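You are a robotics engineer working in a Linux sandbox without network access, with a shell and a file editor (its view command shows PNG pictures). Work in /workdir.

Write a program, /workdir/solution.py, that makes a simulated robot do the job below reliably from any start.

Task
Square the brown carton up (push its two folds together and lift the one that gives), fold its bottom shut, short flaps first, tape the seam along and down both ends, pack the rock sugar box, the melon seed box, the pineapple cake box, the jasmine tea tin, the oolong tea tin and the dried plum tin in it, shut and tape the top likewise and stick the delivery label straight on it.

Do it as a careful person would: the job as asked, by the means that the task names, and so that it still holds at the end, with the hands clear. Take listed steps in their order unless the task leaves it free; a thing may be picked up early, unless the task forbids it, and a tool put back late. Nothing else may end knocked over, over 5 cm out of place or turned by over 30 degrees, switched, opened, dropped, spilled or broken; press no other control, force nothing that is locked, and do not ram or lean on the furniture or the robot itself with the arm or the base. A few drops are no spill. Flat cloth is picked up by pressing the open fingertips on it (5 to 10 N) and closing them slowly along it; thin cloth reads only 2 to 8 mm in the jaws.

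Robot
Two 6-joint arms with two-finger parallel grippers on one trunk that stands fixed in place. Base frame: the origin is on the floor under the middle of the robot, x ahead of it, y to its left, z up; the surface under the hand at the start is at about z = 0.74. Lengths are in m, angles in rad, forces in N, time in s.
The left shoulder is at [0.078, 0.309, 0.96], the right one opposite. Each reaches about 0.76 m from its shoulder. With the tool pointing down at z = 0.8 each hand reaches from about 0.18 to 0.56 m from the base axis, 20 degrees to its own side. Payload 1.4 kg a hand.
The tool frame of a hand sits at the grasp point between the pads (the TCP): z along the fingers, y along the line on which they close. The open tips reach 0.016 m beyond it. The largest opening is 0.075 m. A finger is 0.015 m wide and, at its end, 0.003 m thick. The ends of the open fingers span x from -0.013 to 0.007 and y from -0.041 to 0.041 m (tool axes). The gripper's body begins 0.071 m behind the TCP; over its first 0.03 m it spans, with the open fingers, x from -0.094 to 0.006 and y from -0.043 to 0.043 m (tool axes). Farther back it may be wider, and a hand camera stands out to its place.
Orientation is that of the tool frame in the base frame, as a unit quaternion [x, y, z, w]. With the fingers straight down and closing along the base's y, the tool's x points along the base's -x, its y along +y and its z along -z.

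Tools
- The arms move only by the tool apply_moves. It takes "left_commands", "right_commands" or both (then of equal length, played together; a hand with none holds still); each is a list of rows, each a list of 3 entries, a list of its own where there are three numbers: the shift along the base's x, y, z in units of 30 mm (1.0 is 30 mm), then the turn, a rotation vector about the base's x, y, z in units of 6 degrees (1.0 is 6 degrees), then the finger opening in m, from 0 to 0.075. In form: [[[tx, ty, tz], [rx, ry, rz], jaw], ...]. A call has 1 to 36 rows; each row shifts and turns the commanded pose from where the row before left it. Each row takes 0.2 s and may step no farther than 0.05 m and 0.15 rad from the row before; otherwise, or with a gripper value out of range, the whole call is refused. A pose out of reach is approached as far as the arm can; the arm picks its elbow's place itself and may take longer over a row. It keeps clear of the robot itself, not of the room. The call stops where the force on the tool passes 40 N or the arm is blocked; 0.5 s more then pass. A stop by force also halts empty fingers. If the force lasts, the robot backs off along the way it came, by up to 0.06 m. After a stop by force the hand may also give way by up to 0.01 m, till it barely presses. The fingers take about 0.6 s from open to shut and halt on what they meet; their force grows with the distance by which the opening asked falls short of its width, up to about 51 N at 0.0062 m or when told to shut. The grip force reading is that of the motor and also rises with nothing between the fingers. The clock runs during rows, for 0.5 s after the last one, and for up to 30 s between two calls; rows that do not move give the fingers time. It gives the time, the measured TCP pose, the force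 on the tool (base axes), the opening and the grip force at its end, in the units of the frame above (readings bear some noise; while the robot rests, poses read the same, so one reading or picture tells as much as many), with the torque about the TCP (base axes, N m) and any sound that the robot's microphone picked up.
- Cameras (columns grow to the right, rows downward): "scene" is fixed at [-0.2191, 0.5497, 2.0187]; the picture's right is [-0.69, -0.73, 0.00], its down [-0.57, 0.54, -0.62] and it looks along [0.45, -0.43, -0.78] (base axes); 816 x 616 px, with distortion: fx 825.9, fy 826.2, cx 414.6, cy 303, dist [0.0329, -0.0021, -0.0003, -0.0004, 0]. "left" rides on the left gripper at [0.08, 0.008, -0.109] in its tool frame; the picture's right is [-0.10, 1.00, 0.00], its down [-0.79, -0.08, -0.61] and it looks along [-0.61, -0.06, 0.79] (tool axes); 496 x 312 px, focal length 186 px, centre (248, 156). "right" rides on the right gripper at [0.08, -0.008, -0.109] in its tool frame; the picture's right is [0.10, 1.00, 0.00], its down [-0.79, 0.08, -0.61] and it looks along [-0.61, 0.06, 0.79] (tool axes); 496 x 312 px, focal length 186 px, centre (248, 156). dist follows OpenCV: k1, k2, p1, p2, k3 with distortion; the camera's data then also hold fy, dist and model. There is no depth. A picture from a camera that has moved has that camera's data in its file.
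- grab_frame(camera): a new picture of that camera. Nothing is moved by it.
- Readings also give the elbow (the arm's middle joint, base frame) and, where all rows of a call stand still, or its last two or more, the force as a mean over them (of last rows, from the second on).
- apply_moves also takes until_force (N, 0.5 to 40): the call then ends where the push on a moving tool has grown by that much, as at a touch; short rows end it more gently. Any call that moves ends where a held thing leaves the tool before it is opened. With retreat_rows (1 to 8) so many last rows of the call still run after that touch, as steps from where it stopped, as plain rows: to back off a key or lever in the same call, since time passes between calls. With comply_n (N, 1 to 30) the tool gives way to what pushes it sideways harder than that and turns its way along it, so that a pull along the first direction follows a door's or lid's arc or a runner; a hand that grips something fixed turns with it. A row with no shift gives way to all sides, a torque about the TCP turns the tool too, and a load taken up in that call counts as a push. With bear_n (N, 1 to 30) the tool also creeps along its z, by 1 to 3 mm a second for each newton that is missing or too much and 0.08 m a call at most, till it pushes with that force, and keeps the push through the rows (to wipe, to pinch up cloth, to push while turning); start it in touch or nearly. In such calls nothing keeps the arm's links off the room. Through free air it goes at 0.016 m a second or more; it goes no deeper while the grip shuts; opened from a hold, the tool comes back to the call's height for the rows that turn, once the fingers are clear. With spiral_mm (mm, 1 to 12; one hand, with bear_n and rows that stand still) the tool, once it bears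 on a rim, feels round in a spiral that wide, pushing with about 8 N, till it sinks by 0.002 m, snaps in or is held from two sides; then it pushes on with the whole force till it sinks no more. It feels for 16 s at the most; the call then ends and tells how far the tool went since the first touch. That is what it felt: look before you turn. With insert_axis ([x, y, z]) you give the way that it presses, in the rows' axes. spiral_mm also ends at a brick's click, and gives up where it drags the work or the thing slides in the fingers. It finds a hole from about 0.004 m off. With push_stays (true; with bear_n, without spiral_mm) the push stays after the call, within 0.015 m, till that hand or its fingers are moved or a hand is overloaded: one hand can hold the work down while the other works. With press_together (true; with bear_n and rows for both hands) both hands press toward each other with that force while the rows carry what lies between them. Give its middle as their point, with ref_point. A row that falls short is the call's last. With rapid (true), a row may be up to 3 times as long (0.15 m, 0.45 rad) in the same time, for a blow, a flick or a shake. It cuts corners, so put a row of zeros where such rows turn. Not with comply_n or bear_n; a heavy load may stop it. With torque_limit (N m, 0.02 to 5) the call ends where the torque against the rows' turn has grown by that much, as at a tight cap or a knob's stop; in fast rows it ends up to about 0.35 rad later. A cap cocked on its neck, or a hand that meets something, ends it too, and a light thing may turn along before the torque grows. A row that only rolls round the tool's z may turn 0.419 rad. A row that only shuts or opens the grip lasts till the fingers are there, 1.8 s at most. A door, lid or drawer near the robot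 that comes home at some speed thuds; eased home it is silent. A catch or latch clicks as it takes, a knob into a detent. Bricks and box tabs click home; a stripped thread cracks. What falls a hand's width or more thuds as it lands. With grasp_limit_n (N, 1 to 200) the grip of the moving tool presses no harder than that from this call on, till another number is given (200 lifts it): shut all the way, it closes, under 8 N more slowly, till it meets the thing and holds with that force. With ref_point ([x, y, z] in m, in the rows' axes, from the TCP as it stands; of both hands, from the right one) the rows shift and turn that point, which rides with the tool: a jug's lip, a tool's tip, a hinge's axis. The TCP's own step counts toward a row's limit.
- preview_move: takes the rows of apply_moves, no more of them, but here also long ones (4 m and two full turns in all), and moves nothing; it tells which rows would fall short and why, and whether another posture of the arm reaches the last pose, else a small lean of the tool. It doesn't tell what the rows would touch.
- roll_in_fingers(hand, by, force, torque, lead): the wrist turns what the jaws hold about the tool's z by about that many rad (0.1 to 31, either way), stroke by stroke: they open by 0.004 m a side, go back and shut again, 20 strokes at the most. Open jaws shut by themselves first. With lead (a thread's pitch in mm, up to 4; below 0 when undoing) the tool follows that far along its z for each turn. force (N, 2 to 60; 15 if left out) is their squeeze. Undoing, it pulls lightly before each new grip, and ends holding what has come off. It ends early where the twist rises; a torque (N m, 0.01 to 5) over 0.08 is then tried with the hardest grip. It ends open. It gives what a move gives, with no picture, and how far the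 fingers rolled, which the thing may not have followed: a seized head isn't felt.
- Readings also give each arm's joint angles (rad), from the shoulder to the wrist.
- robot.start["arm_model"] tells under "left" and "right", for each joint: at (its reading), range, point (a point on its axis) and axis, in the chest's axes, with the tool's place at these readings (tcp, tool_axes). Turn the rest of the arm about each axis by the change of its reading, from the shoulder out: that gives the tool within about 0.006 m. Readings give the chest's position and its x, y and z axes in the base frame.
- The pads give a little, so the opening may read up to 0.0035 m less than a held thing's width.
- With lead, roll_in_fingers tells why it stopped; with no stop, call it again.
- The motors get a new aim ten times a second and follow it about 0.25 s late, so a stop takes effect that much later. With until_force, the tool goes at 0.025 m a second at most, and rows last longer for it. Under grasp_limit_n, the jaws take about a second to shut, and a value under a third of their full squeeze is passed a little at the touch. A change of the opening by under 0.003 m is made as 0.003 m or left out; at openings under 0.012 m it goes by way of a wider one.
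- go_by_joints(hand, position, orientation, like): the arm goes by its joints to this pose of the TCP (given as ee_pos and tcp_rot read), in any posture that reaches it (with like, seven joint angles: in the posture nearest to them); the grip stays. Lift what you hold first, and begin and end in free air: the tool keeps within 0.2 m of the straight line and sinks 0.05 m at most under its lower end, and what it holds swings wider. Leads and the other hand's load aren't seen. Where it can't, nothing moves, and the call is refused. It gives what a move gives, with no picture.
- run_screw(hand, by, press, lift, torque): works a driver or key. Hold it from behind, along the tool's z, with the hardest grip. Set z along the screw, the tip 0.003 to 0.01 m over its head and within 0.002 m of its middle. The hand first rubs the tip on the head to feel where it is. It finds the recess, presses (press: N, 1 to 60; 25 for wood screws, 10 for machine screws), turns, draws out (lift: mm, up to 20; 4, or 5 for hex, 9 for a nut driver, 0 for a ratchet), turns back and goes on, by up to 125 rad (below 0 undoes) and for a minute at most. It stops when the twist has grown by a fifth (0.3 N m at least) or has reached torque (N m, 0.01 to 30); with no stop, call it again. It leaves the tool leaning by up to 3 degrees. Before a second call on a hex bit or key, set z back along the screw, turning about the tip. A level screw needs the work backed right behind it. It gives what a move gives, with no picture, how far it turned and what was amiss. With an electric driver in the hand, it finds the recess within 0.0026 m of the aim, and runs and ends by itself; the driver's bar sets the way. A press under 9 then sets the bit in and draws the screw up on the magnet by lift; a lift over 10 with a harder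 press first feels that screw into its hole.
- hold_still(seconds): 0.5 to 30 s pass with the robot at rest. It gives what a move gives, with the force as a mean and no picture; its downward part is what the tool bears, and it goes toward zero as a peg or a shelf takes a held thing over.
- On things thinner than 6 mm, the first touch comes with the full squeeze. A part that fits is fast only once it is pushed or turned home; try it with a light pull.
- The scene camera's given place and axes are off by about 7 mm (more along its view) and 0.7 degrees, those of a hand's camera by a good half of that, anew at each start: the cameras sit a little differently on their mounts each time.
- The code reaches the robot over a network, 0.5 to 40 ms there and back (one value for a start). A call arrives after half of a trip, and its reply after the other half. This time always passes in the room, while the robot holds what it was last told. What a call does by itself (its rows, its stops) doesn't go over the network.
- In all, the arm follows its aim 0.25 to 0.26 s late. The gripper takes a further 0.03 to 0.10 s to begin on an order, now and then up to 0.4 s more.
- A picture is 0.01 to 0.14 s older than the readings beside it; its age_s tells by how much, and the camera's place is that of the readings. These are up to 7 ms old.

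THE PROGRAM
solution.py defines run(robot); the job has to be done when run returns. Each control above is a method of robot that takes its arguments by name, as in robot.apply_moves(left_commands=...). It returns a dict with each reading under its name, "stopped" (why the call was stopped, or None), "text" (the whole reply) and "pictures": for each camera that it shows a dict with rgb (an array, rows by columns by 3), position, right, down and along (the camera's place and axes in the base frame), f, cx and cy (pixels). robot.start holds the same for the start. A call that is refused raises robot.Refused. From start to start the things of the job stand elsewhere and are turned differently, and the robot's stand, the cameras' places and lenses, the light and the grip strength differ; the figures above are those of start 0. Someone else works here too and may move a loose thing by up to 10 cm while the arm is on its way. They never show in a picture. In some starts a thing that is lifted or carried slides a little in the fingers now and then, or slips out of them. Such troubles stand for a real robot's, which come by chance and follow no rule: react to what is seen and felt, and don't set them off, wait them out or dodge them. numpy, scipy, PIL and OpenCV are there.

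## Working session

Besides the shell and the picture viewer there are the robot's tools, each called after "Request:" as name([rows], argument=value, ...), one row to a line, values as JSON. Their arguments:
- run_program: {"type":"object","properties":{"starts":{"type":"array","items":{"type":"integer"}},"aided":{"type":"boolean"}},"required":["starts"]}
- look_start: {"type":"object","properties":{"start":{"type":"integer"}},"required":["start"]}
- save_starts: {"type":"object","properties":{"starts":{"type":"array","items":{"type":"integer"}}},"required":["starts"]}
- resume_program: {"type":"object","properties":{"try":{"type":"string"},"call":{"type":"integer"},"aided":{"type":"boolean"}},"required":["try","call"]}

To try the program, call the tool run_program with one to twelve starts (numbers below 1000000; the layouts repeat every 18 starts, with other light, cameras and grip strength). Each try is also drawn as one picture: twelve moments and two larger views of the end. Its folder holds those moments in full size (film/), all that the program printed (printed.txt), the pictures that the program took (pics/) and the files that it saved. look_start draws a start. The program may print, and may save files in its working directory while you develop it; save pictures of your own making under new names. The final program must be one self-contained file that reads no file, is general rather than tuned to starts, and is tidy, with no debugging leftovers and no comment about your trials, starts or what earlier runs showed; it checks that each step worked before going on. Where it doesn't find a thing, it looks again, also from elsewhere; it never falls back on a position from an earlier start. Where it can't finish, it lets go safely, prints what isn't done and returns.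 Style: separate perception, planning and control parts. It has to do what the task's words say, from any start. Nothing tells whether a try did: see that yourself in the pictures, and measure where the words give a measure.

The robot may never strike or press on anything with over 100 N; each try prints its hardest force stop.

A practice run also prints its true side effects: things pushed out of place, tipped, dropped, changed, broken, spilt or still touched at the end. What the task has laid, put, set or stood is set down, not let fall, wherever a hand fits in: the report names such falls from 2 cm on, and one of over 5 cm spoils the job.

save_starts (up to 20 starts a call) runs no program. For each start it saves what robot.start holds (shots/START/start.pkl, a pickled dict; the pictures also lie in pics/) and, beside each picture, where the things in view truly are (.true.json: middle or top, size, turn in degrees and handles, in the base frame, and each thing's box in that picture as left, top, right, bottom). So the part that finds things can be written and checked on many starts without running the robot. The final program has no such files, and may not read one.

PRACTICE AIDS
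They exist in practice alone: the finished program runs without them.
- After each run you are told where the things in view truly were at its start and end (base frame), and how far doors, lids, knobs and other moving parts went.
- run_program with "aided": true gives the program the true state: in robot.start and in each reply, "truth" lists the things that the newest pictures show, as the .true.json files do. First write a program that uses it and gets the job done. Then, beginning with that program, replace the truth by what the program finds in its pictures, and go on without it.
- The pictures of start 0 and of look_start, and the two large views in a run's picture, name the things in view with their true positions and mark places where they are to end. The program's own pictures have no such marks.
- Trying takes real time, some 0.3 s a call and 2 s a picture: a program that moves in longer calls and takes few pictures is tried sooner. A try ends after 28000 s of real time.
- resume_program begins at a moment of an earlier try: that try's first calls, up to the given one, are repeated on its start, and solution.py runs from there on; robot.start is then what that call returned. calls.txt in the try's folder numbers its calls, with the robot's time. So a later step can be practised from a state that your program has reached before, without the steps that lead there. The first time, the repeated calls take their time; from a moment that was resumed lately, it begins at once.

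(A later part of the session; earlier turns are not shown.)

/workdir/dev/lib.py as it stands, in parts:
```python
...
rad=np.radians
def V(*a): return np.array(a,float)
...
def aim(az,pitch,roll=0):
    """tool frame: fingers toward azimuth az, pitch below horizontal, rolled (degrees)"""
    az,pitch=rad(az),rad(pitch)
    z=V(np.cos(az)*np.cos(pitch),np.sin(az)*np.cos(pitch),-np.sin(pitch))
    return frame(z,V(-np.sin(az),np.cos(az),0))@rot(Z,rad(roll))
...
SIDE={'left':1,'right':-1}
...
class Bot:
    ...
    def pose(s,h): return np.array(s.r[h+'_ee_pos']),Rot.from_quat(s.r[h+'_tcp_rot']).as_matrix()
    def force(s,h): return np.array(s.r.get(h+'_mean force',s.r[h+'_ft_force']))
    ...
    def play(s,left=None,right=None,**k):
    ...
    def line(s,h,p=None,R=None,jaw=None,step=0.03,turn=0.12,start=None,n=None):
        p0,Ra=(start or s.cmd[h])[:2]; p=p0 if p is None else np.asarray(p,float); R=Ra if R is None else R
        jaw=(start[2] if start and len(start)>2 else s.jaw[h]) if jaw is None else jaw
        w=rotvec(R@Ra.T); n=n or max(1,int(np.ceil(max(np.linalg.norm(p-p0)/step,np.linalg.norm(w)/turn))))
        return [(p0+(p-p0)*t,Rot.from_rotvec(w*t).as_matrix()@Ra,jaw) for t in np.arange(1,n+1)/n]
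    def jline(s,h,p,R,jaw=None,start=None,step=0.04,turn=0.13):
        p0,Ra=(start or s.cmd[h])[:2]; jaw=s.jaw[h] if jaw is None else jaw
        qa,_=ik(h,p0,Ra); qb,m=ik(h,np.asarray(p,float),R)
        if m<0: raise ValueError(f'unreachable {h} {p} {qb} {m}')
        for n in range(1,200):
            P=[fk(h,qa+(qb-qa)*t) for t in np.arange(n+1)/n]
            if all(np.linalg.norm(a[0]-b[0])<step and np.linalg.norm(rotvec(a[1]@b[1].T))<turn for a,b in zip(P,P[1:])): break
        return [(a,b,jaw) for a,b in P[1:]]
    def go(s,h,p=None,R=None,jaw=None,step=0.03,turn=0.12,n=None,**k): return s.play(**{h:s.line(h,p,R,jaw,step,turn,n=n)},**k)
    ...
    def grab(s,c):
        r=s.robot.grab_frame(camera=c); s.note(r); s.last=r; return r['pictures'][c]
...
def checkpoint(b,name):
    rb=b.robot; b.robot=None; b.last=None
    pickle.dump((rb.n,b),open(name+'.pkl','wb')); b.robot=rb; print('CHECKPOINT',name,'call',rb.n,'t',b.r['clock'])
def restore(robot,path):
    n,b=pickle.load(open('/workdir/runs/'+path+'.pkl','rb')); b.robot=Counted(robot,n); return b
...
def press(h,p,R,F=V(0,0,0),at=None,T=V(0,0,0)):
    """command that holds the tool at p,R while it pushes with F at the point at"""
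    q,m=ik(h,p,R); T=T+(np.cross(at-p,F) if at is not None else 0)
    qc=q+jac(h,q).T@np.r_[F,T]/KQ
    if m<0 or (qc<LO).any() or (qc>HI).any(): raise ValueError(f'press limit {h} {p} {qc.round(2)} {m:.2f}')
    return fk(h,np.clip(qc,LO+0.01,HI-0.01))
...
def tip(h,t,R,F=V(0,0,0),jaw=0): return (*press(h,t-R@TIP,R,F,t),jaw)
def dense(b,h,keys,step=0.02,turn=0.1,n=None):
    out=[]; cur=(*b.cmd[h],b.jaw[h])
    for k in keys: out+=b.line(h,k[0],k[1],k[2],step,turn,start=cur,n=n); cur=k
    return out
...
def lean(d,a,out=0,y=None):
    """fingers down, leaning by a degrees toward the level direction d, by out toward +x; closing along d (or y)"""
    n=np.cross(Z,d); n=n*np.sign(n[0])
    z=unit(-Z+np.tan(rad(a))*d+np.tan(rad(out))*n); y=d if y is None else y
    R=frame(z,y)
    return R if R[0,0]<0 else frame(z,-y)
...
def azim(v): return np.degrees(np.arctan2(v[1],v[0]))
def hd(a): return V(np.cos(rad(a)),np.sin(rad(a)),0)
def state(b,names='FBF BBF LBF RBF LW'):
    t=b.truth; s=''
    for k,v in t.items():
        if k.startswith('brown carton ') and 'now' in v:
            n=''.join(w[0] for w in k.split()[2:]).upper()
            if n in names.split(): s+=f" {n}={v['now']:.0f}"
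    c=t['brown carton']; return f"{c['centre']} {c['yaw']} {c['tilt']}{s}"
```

View /workdir/v/a.png

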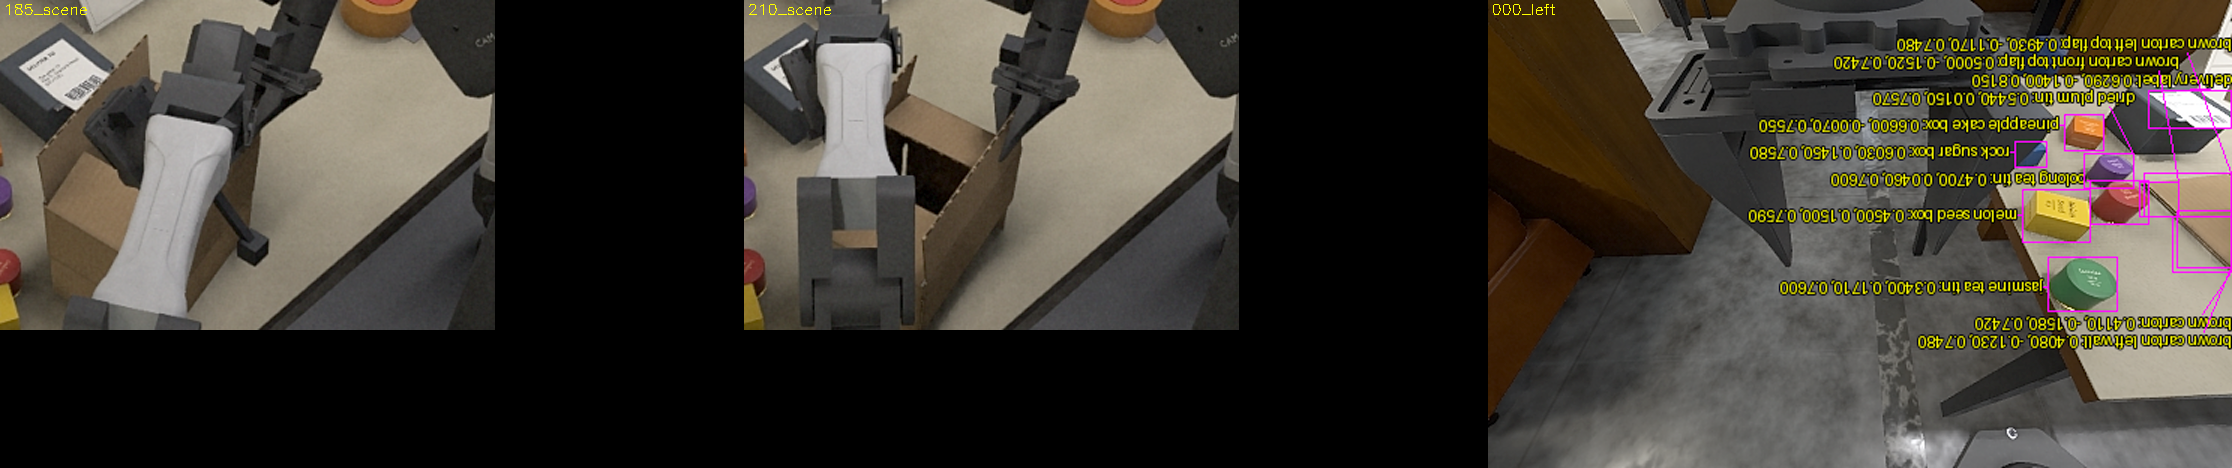

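```bash
cd /workdir
cat > solution.py <<'E'
import sys; sys.path.insert(0,'/workdir/dev')
from lib import *
def run(robot):
    b=restore(robot,'025_start0/a'); T=b.truth
    c=T['brown carton']; e=hd(c['yaw']); f=np.cross(Z,e); M=V(*c['centre'])
    h='left'; B=M-0.11*e; B[2]=0.913; n=e
    def key(be,Ft,a,d,r0=0.06):
        r=np.cos(rad(be))*Z+np.sin(rad(be))*n; tg=np.cos(rad(be))*n-np.sin(rad(be))*Z
        return tip(h,B+d*f+r0*r-0.005*tg,lean(n,a,np.interp(be,[40,90],[20,5])),Ft*tg)
    b.play(**{h:dense(b,h,[key(30,0,0,0.05)])})
    for hold in (0.5,0.5,10,30):
        b.play(**{h:dense(b,h,[key(90,1,0,0.05),key(135,6,0,0.05)],n=4)}); s=state(b,'LBF')
        b.robot.hold_still(seconds=hold)
        b.play(**{h:dense(b,h,[key(100,0,0,0.05),key(40,0,0,0.05)],n=2)}); s+=state(b,'LBF')[-8:]; b.go(h,n=10); print(hold,s,state(b,'LBF')[-8:])
    b.go(h,b.cmd[h][0]+0.08*Z-0.03*n,lean(n,10,45))
    B=M+0.152*f-0.0*e; B[2]=0.917; n=-f
    G,RG=b.pose('right')
    def key2(be,Ft,Fr=0,r0=0.058):
        r=np.cos(rad(be))*Z+np.sin(rad(be))*n; tg=np.cos(rad(be))*n-np.sin(rad(be))*Z
        R=aim(azim(e)-15,np.interp(be,[0,90],[35,55]))
        t=B+r0*r-tg*0.008
        return tip(h,t,R,Ft*tg-Fr*r)
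    k=key2(-30,0); b.play(left=b.jline(h,k[0]+0.07*Z,k[1])); b.play(left=dense(b,h,[k]))
    for be,Ft in ((0,1),(8,4),(15,7),(15,10),(15,13),(15,16)):
        b.play(**{h:dense(b,h,[key2(be,Ft)],n=4),'right':dense(b,'right',[(*press('right',G,RG,Ft*f-3*Z),0)],n=4)}); b.go(h,n=2)
        print(be,b.force(h),b.force('right'),state(b))
        if T['brown carton back bottom flap']['now']>25: break
    b.grab('scene'); b.grab('left'); b.go('left',n=1); checkpoint(b,'b')
E
```

```text
(no output)
```

Request:
resume_program(try="025_start0", call=151, aided=true)

```text
start 0: the program ran to its end; ended at 268 s after 35 calls; force stops 0; side effects: tea carton back bottom is still touched; tea carton front bottom is still touched; picture: runs/026_start0/film.png
truly, at the start (base frame, m): brown carton middle [0.411, -0.158, 0.742], turned -86.0 degrees; rock sugar box middle [0.603, 0.145, 0.758], turned 8.0 degrees; brown carton inside top [0.366, -0.162, 0.818], turned -86.0 degrees; melon seed box middle [0.45, 0.15, 0.759], turned 157.0 degrees; pineapple cake box middle [0.66, -0.007, 0.755], turned -118.0 degrees; jasmine tea tin middle [0.34, 0.171, 0.76], turned -101.0 degrees; oolong tea tin middle [0.47, 0.046, 0.76], turned 104.0 degrees; dried plum tin middle [0.544, 0.015, 0.757], turned -81.0 degrees; delivery label middle [0.629, -0.14, 0.815], turned -90.0 degrees; brown carton front bottom flap middle [0.322, -0.165, 0.742], turned to 0.0 degrees (shut 90.0, open 0.0); brown carton left bottom flap middle [0.324, -0.13, 0.748], turned to 0.0 degrees (shut 90.0, open 0.0); brown carton back bottom flap middle [0.333, -0.314, 0.751], turned to 0.0 degrees (shut 90.0, open 0.0); brown carton left wall middle [0.408, -0.123, 0.748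], turned to 2.0 degrees (shut 90.0, open 0.0); brown carton back wall middle [0.422, -0.308, 0.751], turned to 178.0 degrees (shut 90.0, open 0.0); brown carton front top flap middle [0.5, -0.152, 0.742], turned to 0.0 degrees (shut 90.0, open 0.0); brown carton left top flap middle [0.493, -0.117, 0.748], turned to 0.0 degrees (shut 90.0, open 0.0)
truly, at the end (base frame, m): brown carton middle [0.304, -0.074, 0.866], turned -74.0 degrees; rock sugar box middle [0.603, 0.145, 0.758], turned 8.0 degrees; brown carton inside top [0.378, -0.053, 0.911], turned -74.0 degrees; melon seed box middle [0.449, 0.151, 0.759], turned 155.0 degrees; pineapple cake box middle [0.66, -0.007, 0.755], turned -118.0 degrees; jasmine tea tin middle [0.34, 0.171, 0.76], turned -101.0 degrees; oolong tea tin middle [0.482, 0.103, 0.76], turned 111.0 degrees; dried plum tin middle [0.58, 0.035, 0.757], turned -88.0 degrees; delivery label middle [0.63, -0.14, 0.821], turned -90.0 degrees; brown carton back bottom flap middle [0.441, -0.03, 0.954], turned to 15.2 degrees (shut 90.0, open 0.0); brown carton front bottom flap middle [0.305, -0.073, 0.955], turned to 2.7 degrees (shut 90.0, open 0.0); brown carton right bottom flap middle [0.396, -0.124, 0.925], turned to 72.7 degrees (shut 90.0, open 0.0); brown carton back wall middle [0.45, -0.028, 0.867], turned to 88.2 degrees (shut 90.0, open 0.0); brown carton left bottom flap middle [0.358, 0.021, 0.911], turned to 94.3 degrees (shut 90.0, open 0.0); brown carton right wall middle [0.407, -0.158, 0.867], turned to 91.8 degrees (shut 90.0, open 0.0); brown carton left wall middle [0.347, 0.057, 0.867], turned to 91.8 degrees (shut 90.0, open 0.0)
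truly, parts that move: brown carton front bottom flap turns from 90 (shut) to 0 (open) degrees: 0 at the start, -0.1 to 2.8 on the way, 2.7 at the end; brown carton left bottom flap turns from 90 (shut) to 0 (open) degrees: 0 at the start, -0.1 to 155 on the way, 94.3 at the end; brown carton back bottom flap turns from 90 (shut) to 0 (open) degrees: 0 at the start, -4.5 to 15.2 on the way, 15.2 at the end; brown carton left wall turns from 90 (shut) to 0 (open) degrees: 2 at the start, 2 to 91.8 on the way, 91.8 at the end; brown carton back wall turns from 90 (shut) to 0 (open) degrees: 178 at the start, 88.2 to 178 on the way, 88.2 at the end; brown carton front top flap turns from 90 (shut) to 0 (open) degrees: 0 at the start, -1.3 to 1.1 on the way, 1.1 at the end; brown carton left top flap turns from 90 (shut) to 0 (open) degrees: 0 at the start, 0 to 0.2 on the way, 0.2 at the end; brown carton right bottom flap turns from 90 (shut) to 0 (open) degrees: 72.1 at the start, 71.9 to 72.7 on the way, 72.7 at the end
0.5 [0.31, -0.074, 0.866] -76.0 90 LBF=1540 LBF=83 0 LBF=83
0.5 [0.31, -0.073, 0.866] -76.0 90 LBF=1540 LBF=87 0 LBF=87
10 [0.31, -0.073, 0.866] -76.0 90 LBF=1550 LBF=94 0 LBF=94
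30 [0.31, -0.073, 0.866] -76.0 90 LBF=1550 LBF=94 0 LBF=94
0 [ 1.86  0.03 -0.28] [-1.35 -0.1   3.59] [0.307, -0.073, 0.866] -75.0 90 FBF=1 LBF=94 BBF=-2 LW=90 RBF=72
8 [4.23 0.7  0.03] [-3.78 -1.5   2.97] [0.307, -0.073, 0.866] -75.0 89 FBF=2 LBF=94 BBF=5 LW=89 RBF=72
15 [4.71 2.65 0.12] [-6.25 -2.72  3.57] [0.305, -0.073, 0.866] -75.0 89 FBF=2 LBF=94 BBF=10 LW=90 RBF=72
15 [7.36 3.85 1.11] [-7.93 -3.89  4.28] [0.305, -0.073, 0.866] -75.0 89 FBF=2 LBF=94 BBF=12 LW=91 RBF=72
15 [10.68  4.51  2.86] [-9.43 -4.5   4.66] [0.305, -0.074, 0.866] -75.0 89 FBF=3 LBF=94 BBF=15 LW=92 RBF=72
15 [12.82  5.7   3.2 ] [-12.34  -4.84   3.09] [0.304, -0.074, 0.866] -74.0 90 FBF=3 LBF=94 BBF=15 LW=92 RBF=73
CHECKPOINT b call 186 t 267.8
```

```bash
cd /workdir
cat > solution.py <<'E'
import sys; sys.path.insert(0,'/workdir/dev')
from lib import *
def run(robot):
    b=restore(robot,'026_start0/b'); T=b.truth
    b.play(**{h:b.line(h,*b.pose(h),n=5) for h in SIDE})
    c=T['brown carton']; e=hd(c['yaw']); f=np.cross(Z,e); M=V(*c['centre'])
    b.play(left=b.line('left',b.cmd['left'][0]+0.03*f+0.05*Z-0.05*e,n=4),right=b.line('right',jaw=0.04,n=4))
    b.go('right',b.cmd['right'][0]+0.06*Z+0.05*e)
    h='right'; B=M+0.11*e; B[2]=0.913; n=-e
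    def key(be,Ft,a,d,r0=0.06):
        r=np.cos(rad(be))*Z+np.sin(rad(be))*n; tg=np.cos(rad(be))*n-np.sin(rad(be))*Z
        return tip(h,B+d*f+r0*r-0.005*tg,lean(n,a,np.interp(be,[40,90],[20,5])),Ft*tg)
    k=key(30,0,0,0.05); b.play(right=b.jline(h,k[0]+0.05*Z,k[1],0)); b.play(**{h:dense(b,h,[k])})
    for top,hold in ((125,10),(125,30),(135,6)):
        b.play(**{h:dense(b,h,[key(90,1,0,0.05),key(top,3 if top<135 else 6,0,0.05)],n=4)}); b.go(h,n=2); s=state(b,'RBF')
        b.robot.hold_still(seconds=hold)
        b.play(**{h:dense(b,h,[key(100,0,0,0.05),key(40,0,0,0.05)],n=2)}); b.go(h,n=3); print(hold,s,state(b,'RBF')[-8:])
    b.go(h,b.cmd[h][0]+0.08*Z-0.03*n,lean(n,10,45))
    b.go('left',n=1); checkpoint(b,'a')
    c=T['brown carton']; e=hd(c['yaw']); f=np.cross(Z,e); M=V(*c['centre']); M[2]=0.917
    def key2(h,be,Ft,r0=0.056):
        B,n=(M+0.152*f,-f) if h=='left' else (M,f)
        r=np.cos(rad(be))*Z+np.sin(rad(be))*n; tg=np.cos(rad(be))*n-np.sin(rad(be))*Z
        R=aim(azim(e)-15,np.interp(be,[0,90],[35,45])) if h=='left' else aim(azim(f)+40,45)
        return tip(h,B+r0*r-tg*0.006,R,Ft*tg)
    K={h:key2(h,-30,0) for h in SIDE}
    b.play(**{h:b.jline(h,k[0]+0.07*Z,k[1]) for h,k in K.items()}); b.play(**{h:dense(b,h,[k]) for h,k in K.items()})
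    for be,Ft in ((0,1),(8,4),(18,8),(30,8),(45,6),(60,5),(75,5),(90,5),(92,8)):
        b.play(**{h:dense(b,h,[key2(h,be,Ft)],n=4) for h in SIDE}); b.go(h,n=2)
        print(be,b.force('left'),b.force('right'),state(b))
    b.grab('scene'); b.grab('left'); b.go('left',n=1); b.v=(M,e,f); checkpoint(b,'b')
E
```

```text
(no output)
```

Request:
resume_program(try="026_start0", call=186, aided=true)

```text
start 0: the program ran to its end; ended at 366 s after 45 calls; force stops 0; side effects: tea carton back bottom is still touched; tea carton front bottom is still touched; picture: runs/027_start0/film.png
truly, at the start (base frame, m): brown carton middle [0.411, -0.158, 0.742], turned -86.0 degrees; rock sugar box middle [0.603, 0.145, 0.758], turned 8.0 degrees; brown carton inside top [0.366, -0.162, 0.818], turned -86.0 degrees; melon seed box middle [0.45, 0.15, 0.759], turned 157.0 degrees; pineapple cake box middle [0.66, -0.007, 0.755], turned -118.0 degrees; jasmine tea tin middle [0.34, 0.171, 0.76], turned -101.0 degrees; oolong tea tin middle [0.47, 0.046, 0.76], turned 104.0 degrees; dried plum tin middle [0.544, 0.015, 0.757], turned -81.0 degrees; delivery label middle [0.629, -0.14, 0.815], turned -90.0 degrees; brown carton front bottom flap middle [0.322, -0.165, 0.742], turned to 0.0 degrees (shut 90.0, open 0.0); brown carton left bottom flap middle [0.324, -0.13, 0.748], turned to 0.0 degrees (shut 90.0, open 0.0); brown carton back bottom flap middle [0.333, -0.314, 0.751], turned to 0.0 degrees (shut 90.0, open 0.0); brown carton left wall middle [0.408, -0.123, 0.748], turned to 2.0 degrees (shut 90.0, open 0.0); brown carton back wall middle [0.422, -0.308, 0.751], turned to 178.0 degrees (shut 90.0, open 0.0); brown carton front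 top flap middle [0.5, -0.152, 0.742], turned to 0.0 degrees (shut 90.0, open 0.0); brown carton left top flap middle [0.493, -0.117, 0.748], turned to 0.0 degrees (shut 90.0, open 0.0)
truly, at the end (base frame, m): brown carton middle [0.288, -0.087, 0.866], turned -68.0 degrees; rock sugar box middle [0.603, 0.145, 0.758], turned 8.0 degrees; brown carton inside top [0.359, -0.059, 0.911], turned -68.0 degrees; melon seed box middle [0.449, 0.151, 0.759], turned 155.0 degrees; pineapple cake box middle [0.66, -0.007, 0.755], turned -118.0 degrees; jasmine tea tin middle [0.34, 0.171, 0.76], turned -101.0 degrees; oolong tea tin middle [0.482, 0.103, 0.76], turned 111.0 degrees; dried plum tin middle [0.58, 0.035, 0.757], turned -88.0 degrees; delivery label middle [0.63, -0.14, 0.821], turned -90.0 degrees; brown carton front bottom flap middle [0.323, -0.073, 0.917], turned to 90.3 degrees (shut 90.0, open 0.0); brown carton back bottom flap middle [0.418, -0.042, 0.952], turned to 23.9 degrees (shut 90.0, open 0.0); brown carton right bottom flap middle [0.389, -0.13, 0.913], turned to 90.0 degrees (shut 90.0, open 0.0); brown carton back wall middle [0.433, -0.037, 0.866], turned to 92.6 degrees (shut 90.0, open 0.0); brown carton left bottom flap middle [0.331, 0.006, 0.91], turned to 94.0 degrees (shut 90.0, open 0.0); brown carton right wall middle [0.401, -0.166, 0.866], turned to 87.4 degrees (shut 90.0, open 0.0); brown carton left wall middle [0.319, 0.042, 0.866], turned to 87.4 degrees (shut 90.0, open 0.0)
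truly, parts that move: brown carton front bottom flap turns from 90 (shut) to 0 (open) degrees: 0 at the start, 0 to 90.3 on the way, 90.3 at the end; brown carton left bottom flap turns from 90 (shut) to 0 (open) degrees: 0 at the start, 0 to 155 on the way, 94 at the end; brown carton back bottom flap turns from 90 (shut) to 0 (open) degrees: 0 at the start, -4.5 to 23.9 on the way, 23.9 at the end; brown carton left wall turns from 90 (shut) to 0 (open) degrees: 2 at the start, 2 to 91.8 on the way, 87.4 at the end; brown carton back wall turns from 90 (shut) to 0 (open) degrees: 178 at the start, 88.2 to 178 on the way, 92.6 at the end; brown carton front top flap turns from 90 (shut) to 0 (open) degrees: 0 at the start, -1.2 to 1.2 on the way, 1.2 at the end; brown carton left top flap turns from 90 (shut) to 0 (open) degrees: 0 at the start, 0 to 0.2 on the way, 0.2 at the end; brown carton right bottom flap turns from 90 (shut) to 0 (open) degrees: 72 at the start, 71.9 to 139.8 on the way, 90 at the end
10 [0.29, -0.073, 0.866] -72.0 90 RBF=126 0 RBF=74
30 [0.29, -0.074, 0.866] -71.0 90 RBF=127 0 RBF=75
6 [0.291, -0.085, 0.866] -70.0 90 RBF=140 0 RBF=83
CHECKPOINT a call 208 t 342.5
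0 [1.11 0.04 0.3 ] [-0.52 -0.06 -0.2 ] [0.292, -0.085, 0.866] -69.0 90 FBF=1 LBF=94 BBF=4 LW=88 RBF=83
8 [3.92 1.66 1.25] [-3.68 -1.39  0.07] [0.292, -0.085, 0.866] -69.0 90 FBF=8 LBF=94 BBF=8 LW=88 RBF=83
18 [7.07 3.39 2.98] [-6.73 -2.7   1.09] [0.291, -0.086, 0.866] -69.0 90 FBF=18 LBF=94 BBF=16 LW=89 RBF=84
30 [7.76 3.45 4.75] [-6.31 -1.86  2.75] [0.29, -0.087, 0.866] -69.0 90 FBF=30 LBF=94 BBF=17 LW=89 RBF=84
45 [6.21 2.63 4.6 ] [-5.5  -2.44  5.47] [0.289, -0.087, 0.866] -69.0 90 FBF=41 LBF=94 BBF=16 LW=89 RBF=85
60 [6.23 2.08 5.8 ] [-3.9  -1.51  6.53] [0.287, -0.087, 0.866] -69.0 90 FBF=62 LBF=94 BBF=18 LW=88 RBF=87
75 [5.25 2.58 6.16] [-3.53 -1.54  6.17] [0.285, -0.088, 0.866] -69.0 90 FBF=84 LBF=94 BBF=21 LW=88 RBF=89
90 [4.85 4.02 8.44] [-4.96 -4.1  12.46] [0.286, -0.088, 0.866] -68.0 90 FBF=90 LBF=94 BBF=23 LW=87 RBF=90
92 [ 4.09  4.17 12.22] [-4.68 -4.21 15.94] [0.288, -0.087, 0.866] -68.0 90 FBF=90 LBF=94 BBF=24 LW=87 RBF=90
CHECKPOINT b call 231 t 366.3
```

```bash
cd /workdir; python3 dev/mont.py $(ls runs/027_start0/pics/*.png | tail -2) -c 2 -s 1.5 -k 300,150,720,460
```

```text
(no output)
```

View /workdir/v/a.png

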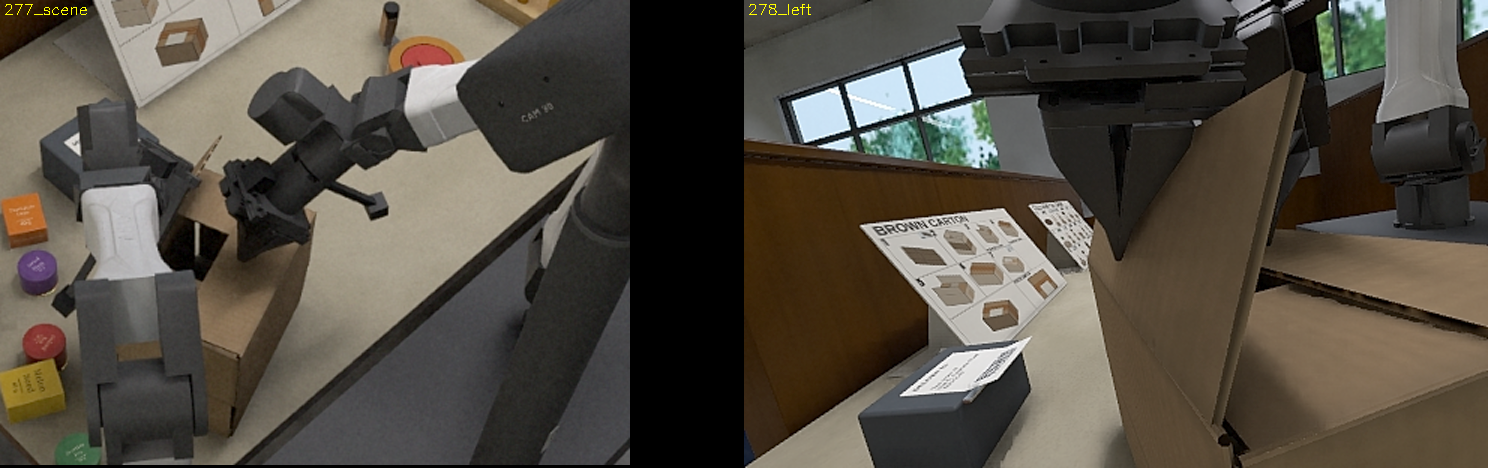

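```bash
cd /workdir
cat runs/010_start15/solution.py; cat runs/011_start15/solution.py; python3 - <<'E'
import json,glob
for f in glob.glob('/workdir/runs/027_start0/pics/27*.true.json')[:0]: print(f)
E
cat > solution.py <<'E'
import sys; sys.path.insert(0,'/workdir/dev')
from lib import *
def run(robot):
    b=restore(robot,'027_start0/b'); T=b.truth
    b.play(**{h:b.line(h,*b.pose(h),n=5) for h in SIDE})
    c=T['brown carton']; e=hd(c['yaw']); f=np.cross(Z,e); M=V(*c['centre']); M[2]=0.917
    pr,Rr=b.pose('right'); h='left'
    def key2(u,z,Ft,be):
        R=aim(azim(e)-15,45); tg=-np.cos(rad(be))*f-np.sin(rad(be))*Z
        return tip(h,M+(0.152-u)*f+z*Z,R,Ft*tg)
    b.play(left=dense(b,h,[key2(-0.02,0.03,0,0),key2(-0.02,0.068,0,0)]))
    for u,z,Ft,be in ((0,0.066,2,0),(0.018,0.064,7,15),(0.035,0.055,6,30),(0.05,0.035,5,60),(0.058,0.003,5,90),(0.058,0,8,90)):
        b.play(left=dense(b,h,[key2(u,z,Ft,be)],n=4),right=dense(b,'right',[(*press('right',pr,Rr,Ft*np.cos(rad(be))*f*0.7-10*Z),0)],n=4))
        print(be,b.force('left'),b.force('right'),state(b))
    b.robot.hold_still(seconds=8)
    b.play(left=dense(b,h,[key2(0.058,0.01,0,90),key2(0.04,0.08,0,90)],n=4),right=b.line('right',pr+0.07*Z-0.03*f,Rr,n=8)); print(state(b))
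    b.play(right=b.jline('right',V(0.3,-0.42,1.0),aim(0,70),0.075))
    b.grab('scene'); b.grab('right'); b.go('left',n=1); checkpoint(b,'a')
    c=T['brown carton']; e=hd(c['yaw']); f=np.cross(Z,e); M=V(*c['centre']); M[2]=0.917
    S=M+0.076*f-0.03*e; R=aim(azim(e),55)
    b.play(left=dense(b,h,[tip(h,S+0.08*Z,R,jaw=0.06),tip(h,S+0.04*Z,R,jaw=0.06),tip(h,S+0.02*Z,R,-5*Z,jaw=0.05),tip(h,S,R,-12*Z,jaw=0.04)],n=4)); b.go(h,n=2)
    print(b.force(h),state(b)); print([v for k,v in T.items() if 'gun' in k])
    b.grab('scene'); b.grab('left'); b.go('left',n=1); b.v=(M,e,f); checkpoint(b,'b')
E
```

```text
import sys; sys.path.insert(0,'/workdir/dev')
from lib import *
def run(robot):
    b=Bot(Counted(robot))
    b.jgo('right',V(0.3,-0.5,0.93),aim(-40,85)); b.grab('scene')
    for pl,pr in ((55,75),(45,55)):
        c=b.truth['brown carton']; yaw=c['yaw']
        e=V(np.cos(rad(yaw)),np.sin(rad(yaw)),0); A=V(*c['centre'])-0.11*e; A[2]=TABLE; B=A+0.22*e; C=A+0.37*e
        RL=aim(yaw,pl,-90+25); RR=aim(yaw+180,pr,-90); J=0
        RL=aim(yaw,pl,90)
        print(ik('left',A,RL),ik('right',C,RR))
        b.play(left=b.jline('left',A-0.03*e+0.07*Z,RL,J),right=b.jline('right',C+0.03*e+0.07*Z,RR,J))
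        b.play(left=dense(b,'left',[tip('left',A-0.025*e,RL,-1.5*Z,J)]),right=dense(b,'right',[tip('right',C+0.025*e,RR,-1.5*Z,J)]))
        b.grab('left'); b.grab('right')
        for F,dz in ((5,-0.008),(12,-0.005),(18,0),(22,0.005),(26,0.008),(30,0.012),(30,0.025)):
            ok=b.play(left=dense(b,'left',[tip('left',A-0.005*e,RL,-1.5*Z+F*e,J)],n=5),right=dense(b,'right',[tip('right',C+0.005*e+dz*Z,RR,-F*e,J)],n=5))
            print(F,b.force('left'),b.force('right'),b.pose('right')[0],b.truth['brown carton left wall']['now'],b.truth['brown carton']['tilt'])
            if not ok or b.truth['brown carton left wall']['now']>5: break
        b.grab('left'); b.grab('right'); b.grab('scene')
        if b.truth['brown carton left wall']['now']>5: break
        b.play(left=dense(b,'left',[tip('left',A-0.02*e,RL,-1*Z,J)],n=8),right=dense(b,'right',[tip('right',C+0.02*e,RR,-1*Z,J)],n=8))
import sys; sys.path.insert(0,'/workdir/dev')
from lib import *
def run(robot):
    b=Bot(Counted(robot))
    b.jgo('right',V(0.3,-0.5,0.93),aim(-40,85)); b.grab('scene')
    for pl,pr in ((60,65),(60,90),(75,50)):
        c=b.truth['brown carton']; yaw=c['yaw']
        e=V(np.cos(rad(yaw)),np.sin(rad(yaw)),0); A=V(*c['centre'])-0.11*e; A[2]=TABLE; B=A+0.22*e; C=A+0.37*e
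        RL=aim(yaw,pl,-90); RR=aim(yaw+180,pr,90); J=0
        b.play(left=b.jline('left',A-0.015*e+0.07*Z,RL,J),right=b.jline('right',C+0.03*e+0.07*Z,RR,J))
        b.play(left=dense(b,'left',[tip('left',A-0.015*e,RL,-3*Z,J)]),right=dense(b,'right',[tip('right',C+0.025*e,RR,-2*Z,J)]))
        b.grab('left'); b.grab('right')
        tl=b.pose('left')[0]+b.pose('left')[1]@TIP; tr=b.pose('right')[0]+b.pose('right')[1]@TIP; print(tl-A,tr-C)
        C=C-0.012*e; C[2]=tr[2]+0.004
        b.play(right=dense(b,'right',[tip('right',C+0.037*e,RR,0*Z,J)],n=2))
        for F,dz in ((3,0),(10,0),(15,0.003),(20,0.005),(25,0.008),(30,0.012),(30,0.025)):
            ok=b.play(left=dense(b,'left',[tip('left',tl,RL,-(3+F/3)*Z+F*e/2,J)],n=5),right=dense(b,'right',[tip('right',C+0.005*e+dz*Z,RR,-F*e,J)],n=5))
            print(F,b.force('left'),b.force('right'),b.pose('right')[0],b.truth['brown carton left wall']['now'],b.truth['brown carton']['tilt'])
            if not ok or b.truth['brown carton left wall']['now']>5: break
        b.grab('left'); b.grab('right'); b.grab('scene')
        if b.truth['brown carton left wall']['now']>5: break
        b.play(left=dense(b,'left',[tip('left',tl,RL,-1*Z,J)],n=8),right=dense(b,'right',[tip('right',C+0.02*e,RR,0*Z,J)],n=8))
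    b.go('left',n=1); b.v=(A,e,tl,RL,C,RR); checkpoint(b,'a')
```

Request:
resume_program(try="027_start0", call=231, aided=true)

```text
start 0: the program ran to its end; ended at 396 s after 19 calls; force stops 0; side effects: tea carton is still touched; tea carton back bottom is still touched; picture: runs/028_start0/film.png
truly, at the start (base frame, m): brown carton middle [0.411, -0.158, 0.742], turned -86.0 degrees; rock sugar box middle [0.603, 0.145, 0.758], turned 8.0 degrees; brown carton inside top [0.366, -0.162, 0.818], turned -86.0 degrees; melon seed box middle [0.45, 0.15, 0.759], turned 157.0 degrees; pineapple cake box middle [0.66, -0.007, 0.755], turned -118.0 degrees; jasmine tea tin middle [0.34, 0.171, 0.76], turned -101.0 degrees; oolong tea tin middle [0.47, 0.046, 0.76], turned 104.0 degrees; dried plum tin middle [0.544, 0.015, 0.757], turned -81.0 degrees; delivery label middle [0.629, -0.14, 0.815], turned -90.0 degrees; brown carton front bottom flap middle [0.322, -0.165, 0.742], turned to 0.0 degrees (shut 90.0, open 0.0); brown carton left bottom flap middle [0.324, -0.13, 0.748], turned to 0.0 degrees (shut 90.0, open 0.0); brown carton back bottom flap middle [0.333, -0.314, 0.751], turned to 0.0 degrees (shut 90.0, open 0.0); brown carton left wall middle [0.408, -0.123, 0.748], turned to 2.0 degrees (shut 90.0, open 0.0); brown carton back wall middle [0.422, -0.308, 0.751], turned to 178.0 degrees (shut 90.0, open 0.0); brown carton front top flap middle [0.5, -0.152, 0.742], turned to 0.0 degrees (shut 90.0, open 0.0); brown carton left top flap middle [0.493, -0.117, 0.748], turned to 0.0 degrees (shut 90.0, open 0.0)
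truly, at the end (base frame, m): brown carton middle [0.207, -0.151, 0.866], turned -65.0 degrees; rock sugar box middle [0.603, 0.145, 0.758], turned 8.0 degrees; brown carton inside top [0.277, -0.119, 0.911], turned -65.0 degrees; melon seed box middle [0.449, 0.151, 0.759], turned 155.0 degrees; pineapple cake box middle [0.66, -0.007, 0.755], turned -118.0 degrees; jasmine tea tin middle [0.34, 0.171, 0.76], turned -101.0 degrees; oolong tea tin middle [0.482, 0.103, 0.76], turned 111.0 degrees; dried plum tin middle [0.58, 0.035, 0.757], turned -88.0 degrees; delivery label middle [0.63, -0.14, 0.821], turned -90.0 degrees; brown carton back bottom flap middle [0.312, -0.096, 0.931], turned to 68.9 degrees (shut 90.0, open 0.0); brown carton left bottom flap middle [0.246, -0.048, 0.911], turned to 93.9 degrees (shut 90.0, open 0.0); brown carton back wall middle [0.344, -0.081, 0.866], turned to 87.6 degrees (shut 90.0, open 0.0); brown carton left wall middle [0.229, -0.014, 0.866], turned to 92.4 degrees (shut 90.0, open 0.0); brown carton front bottom flap middle [0.235, -0.138, 0.94], turned to 52.4 degrees (shut 90.0, open 0.0); brown carton right bottom flap middle [0.305, -0.183, 0.914], turned to 88.8 degrees (shut 90.0, open 0.0); brown carton left top flap middle [0.229, -0.014, 0.781], turned to 0.3 degrees (shut 90.0, open 0.0)
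truly, parts that move: brown carton front bottom flap turns from 90 (shut) to 0 (open) degrees: 0 at the start, 0 to 90.3 on the way, 52.4 at the end; brown carton left bottom flap turns from 90 (shut) to 0 (open) degrees: 0 at the start, 0 to 94.3 on the way, 93.9 at the end; brown carton back bottom flap turns from 90 (shut) to 0 (open) degrees: 0 at the start, 0 to 68.9 on the way, 68.9 at the end; brown carton left wall turns from 90 (shut) to 0 (open) degrees: 2 at the start, 2 to 92.4 on the way, 92.4 at the end; brown carton back wall turns from 90 (shut) to 0 (open) degrees: 178 at the start, 87.6 to 178 on the way, 87.6 at the end; brown carton front top flap turns from 90 (shut) to 0 (open) degrees: 0 at the start, 0 to 1.2 on the way, 1.2 at the end; brown carton left top flap turns from 90 (shut) to 0 (open) degrees: 0 at the start, 0 to 0.3 on the way, 0.3 at the end; brown carton right bottom flap turns from 90 (shut) to 0 (open) degrees: 72.7 at the start, 72 to 139.8 on the way, 88.8 at the end
0 [ 3.3 -0.2  1. ] [-1.5  0.4  7.9] [0.29, -0.086, 0.866] -68.0 90 FBF=90 LBF=94 BBF=11 LW=87 RBF=90
15 [4.4 2.9 1. ] [-4.  -3.  11.1] [0.289, -0.087, 0.866] -68.0 90 FBF=90 LBF=94 BBF=26 LW=87 RBF=90
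30 [3.6 3.5 3.4] [-3.4 -0.8 11.1] [0.287, -0.087, 0.866] -68.0 90 FBF=90 LBF=94 BBF=31 LW=87 RBF=90
60 [2.4 2.7 5.6] [-2.4 -0.9  8.8] [0.287, -0.087, 0.866] -68.0 90 FBF=90 LBF=94 BBF=46 LW=87 RBF=90
90 [2.8 3.2 7.7] [-0.6 -1.6 10.8] [0.285, -0.088, 0.866] -68.0 90 FBF=90 LBF=94 BBF=47 LW=87 RBF=90
90 [3.4 3.1 9.3] [-2.1 -2.  12.4] [0.285, -0.088, 0.866] -68.0 90 FBF=90 LBF=94 BBF=41 LW=87 RBF=90
[0.259, -0.109, 0.866] -61.0 90 FBF=53 LBF=94 BBF=23 LW=87 RBF=88
CHECKPOINT a call 245 t 391.0
[ 2.3   1.24 14.95] [0.207, -0.151, 0.866] -65.0 90 FBF=52 LBF=94 BBF=69 LW=92 RBF=89
[{'name': 'red tape gun', 'centre': [0.433, -0.603, 0.769], 'size': [0.307, 0.125, 0.058], 'yaw': 5.0, 'tilt': 0, 'foot_top_z': [0.74, 0.798], 'handles': [[0.341, -0.628, 0.769]]}]
CHECKPOINT b call 250 t 396.3
```

```bash
cd /workdir; ls; wc -l dev/*.py solution.py
```

```text
dev
pics
runs
shots
solution.py
start0
v
   23 dev/k0.py
   11 dev/k1.py
   21 dev/lay.py
  189 dev/lib.py
   18 dev/mont.py
   19 dev/t1.py
   21 dev/t2.py
   14 dev/t3.py
   23 solution.py
  339 total
```

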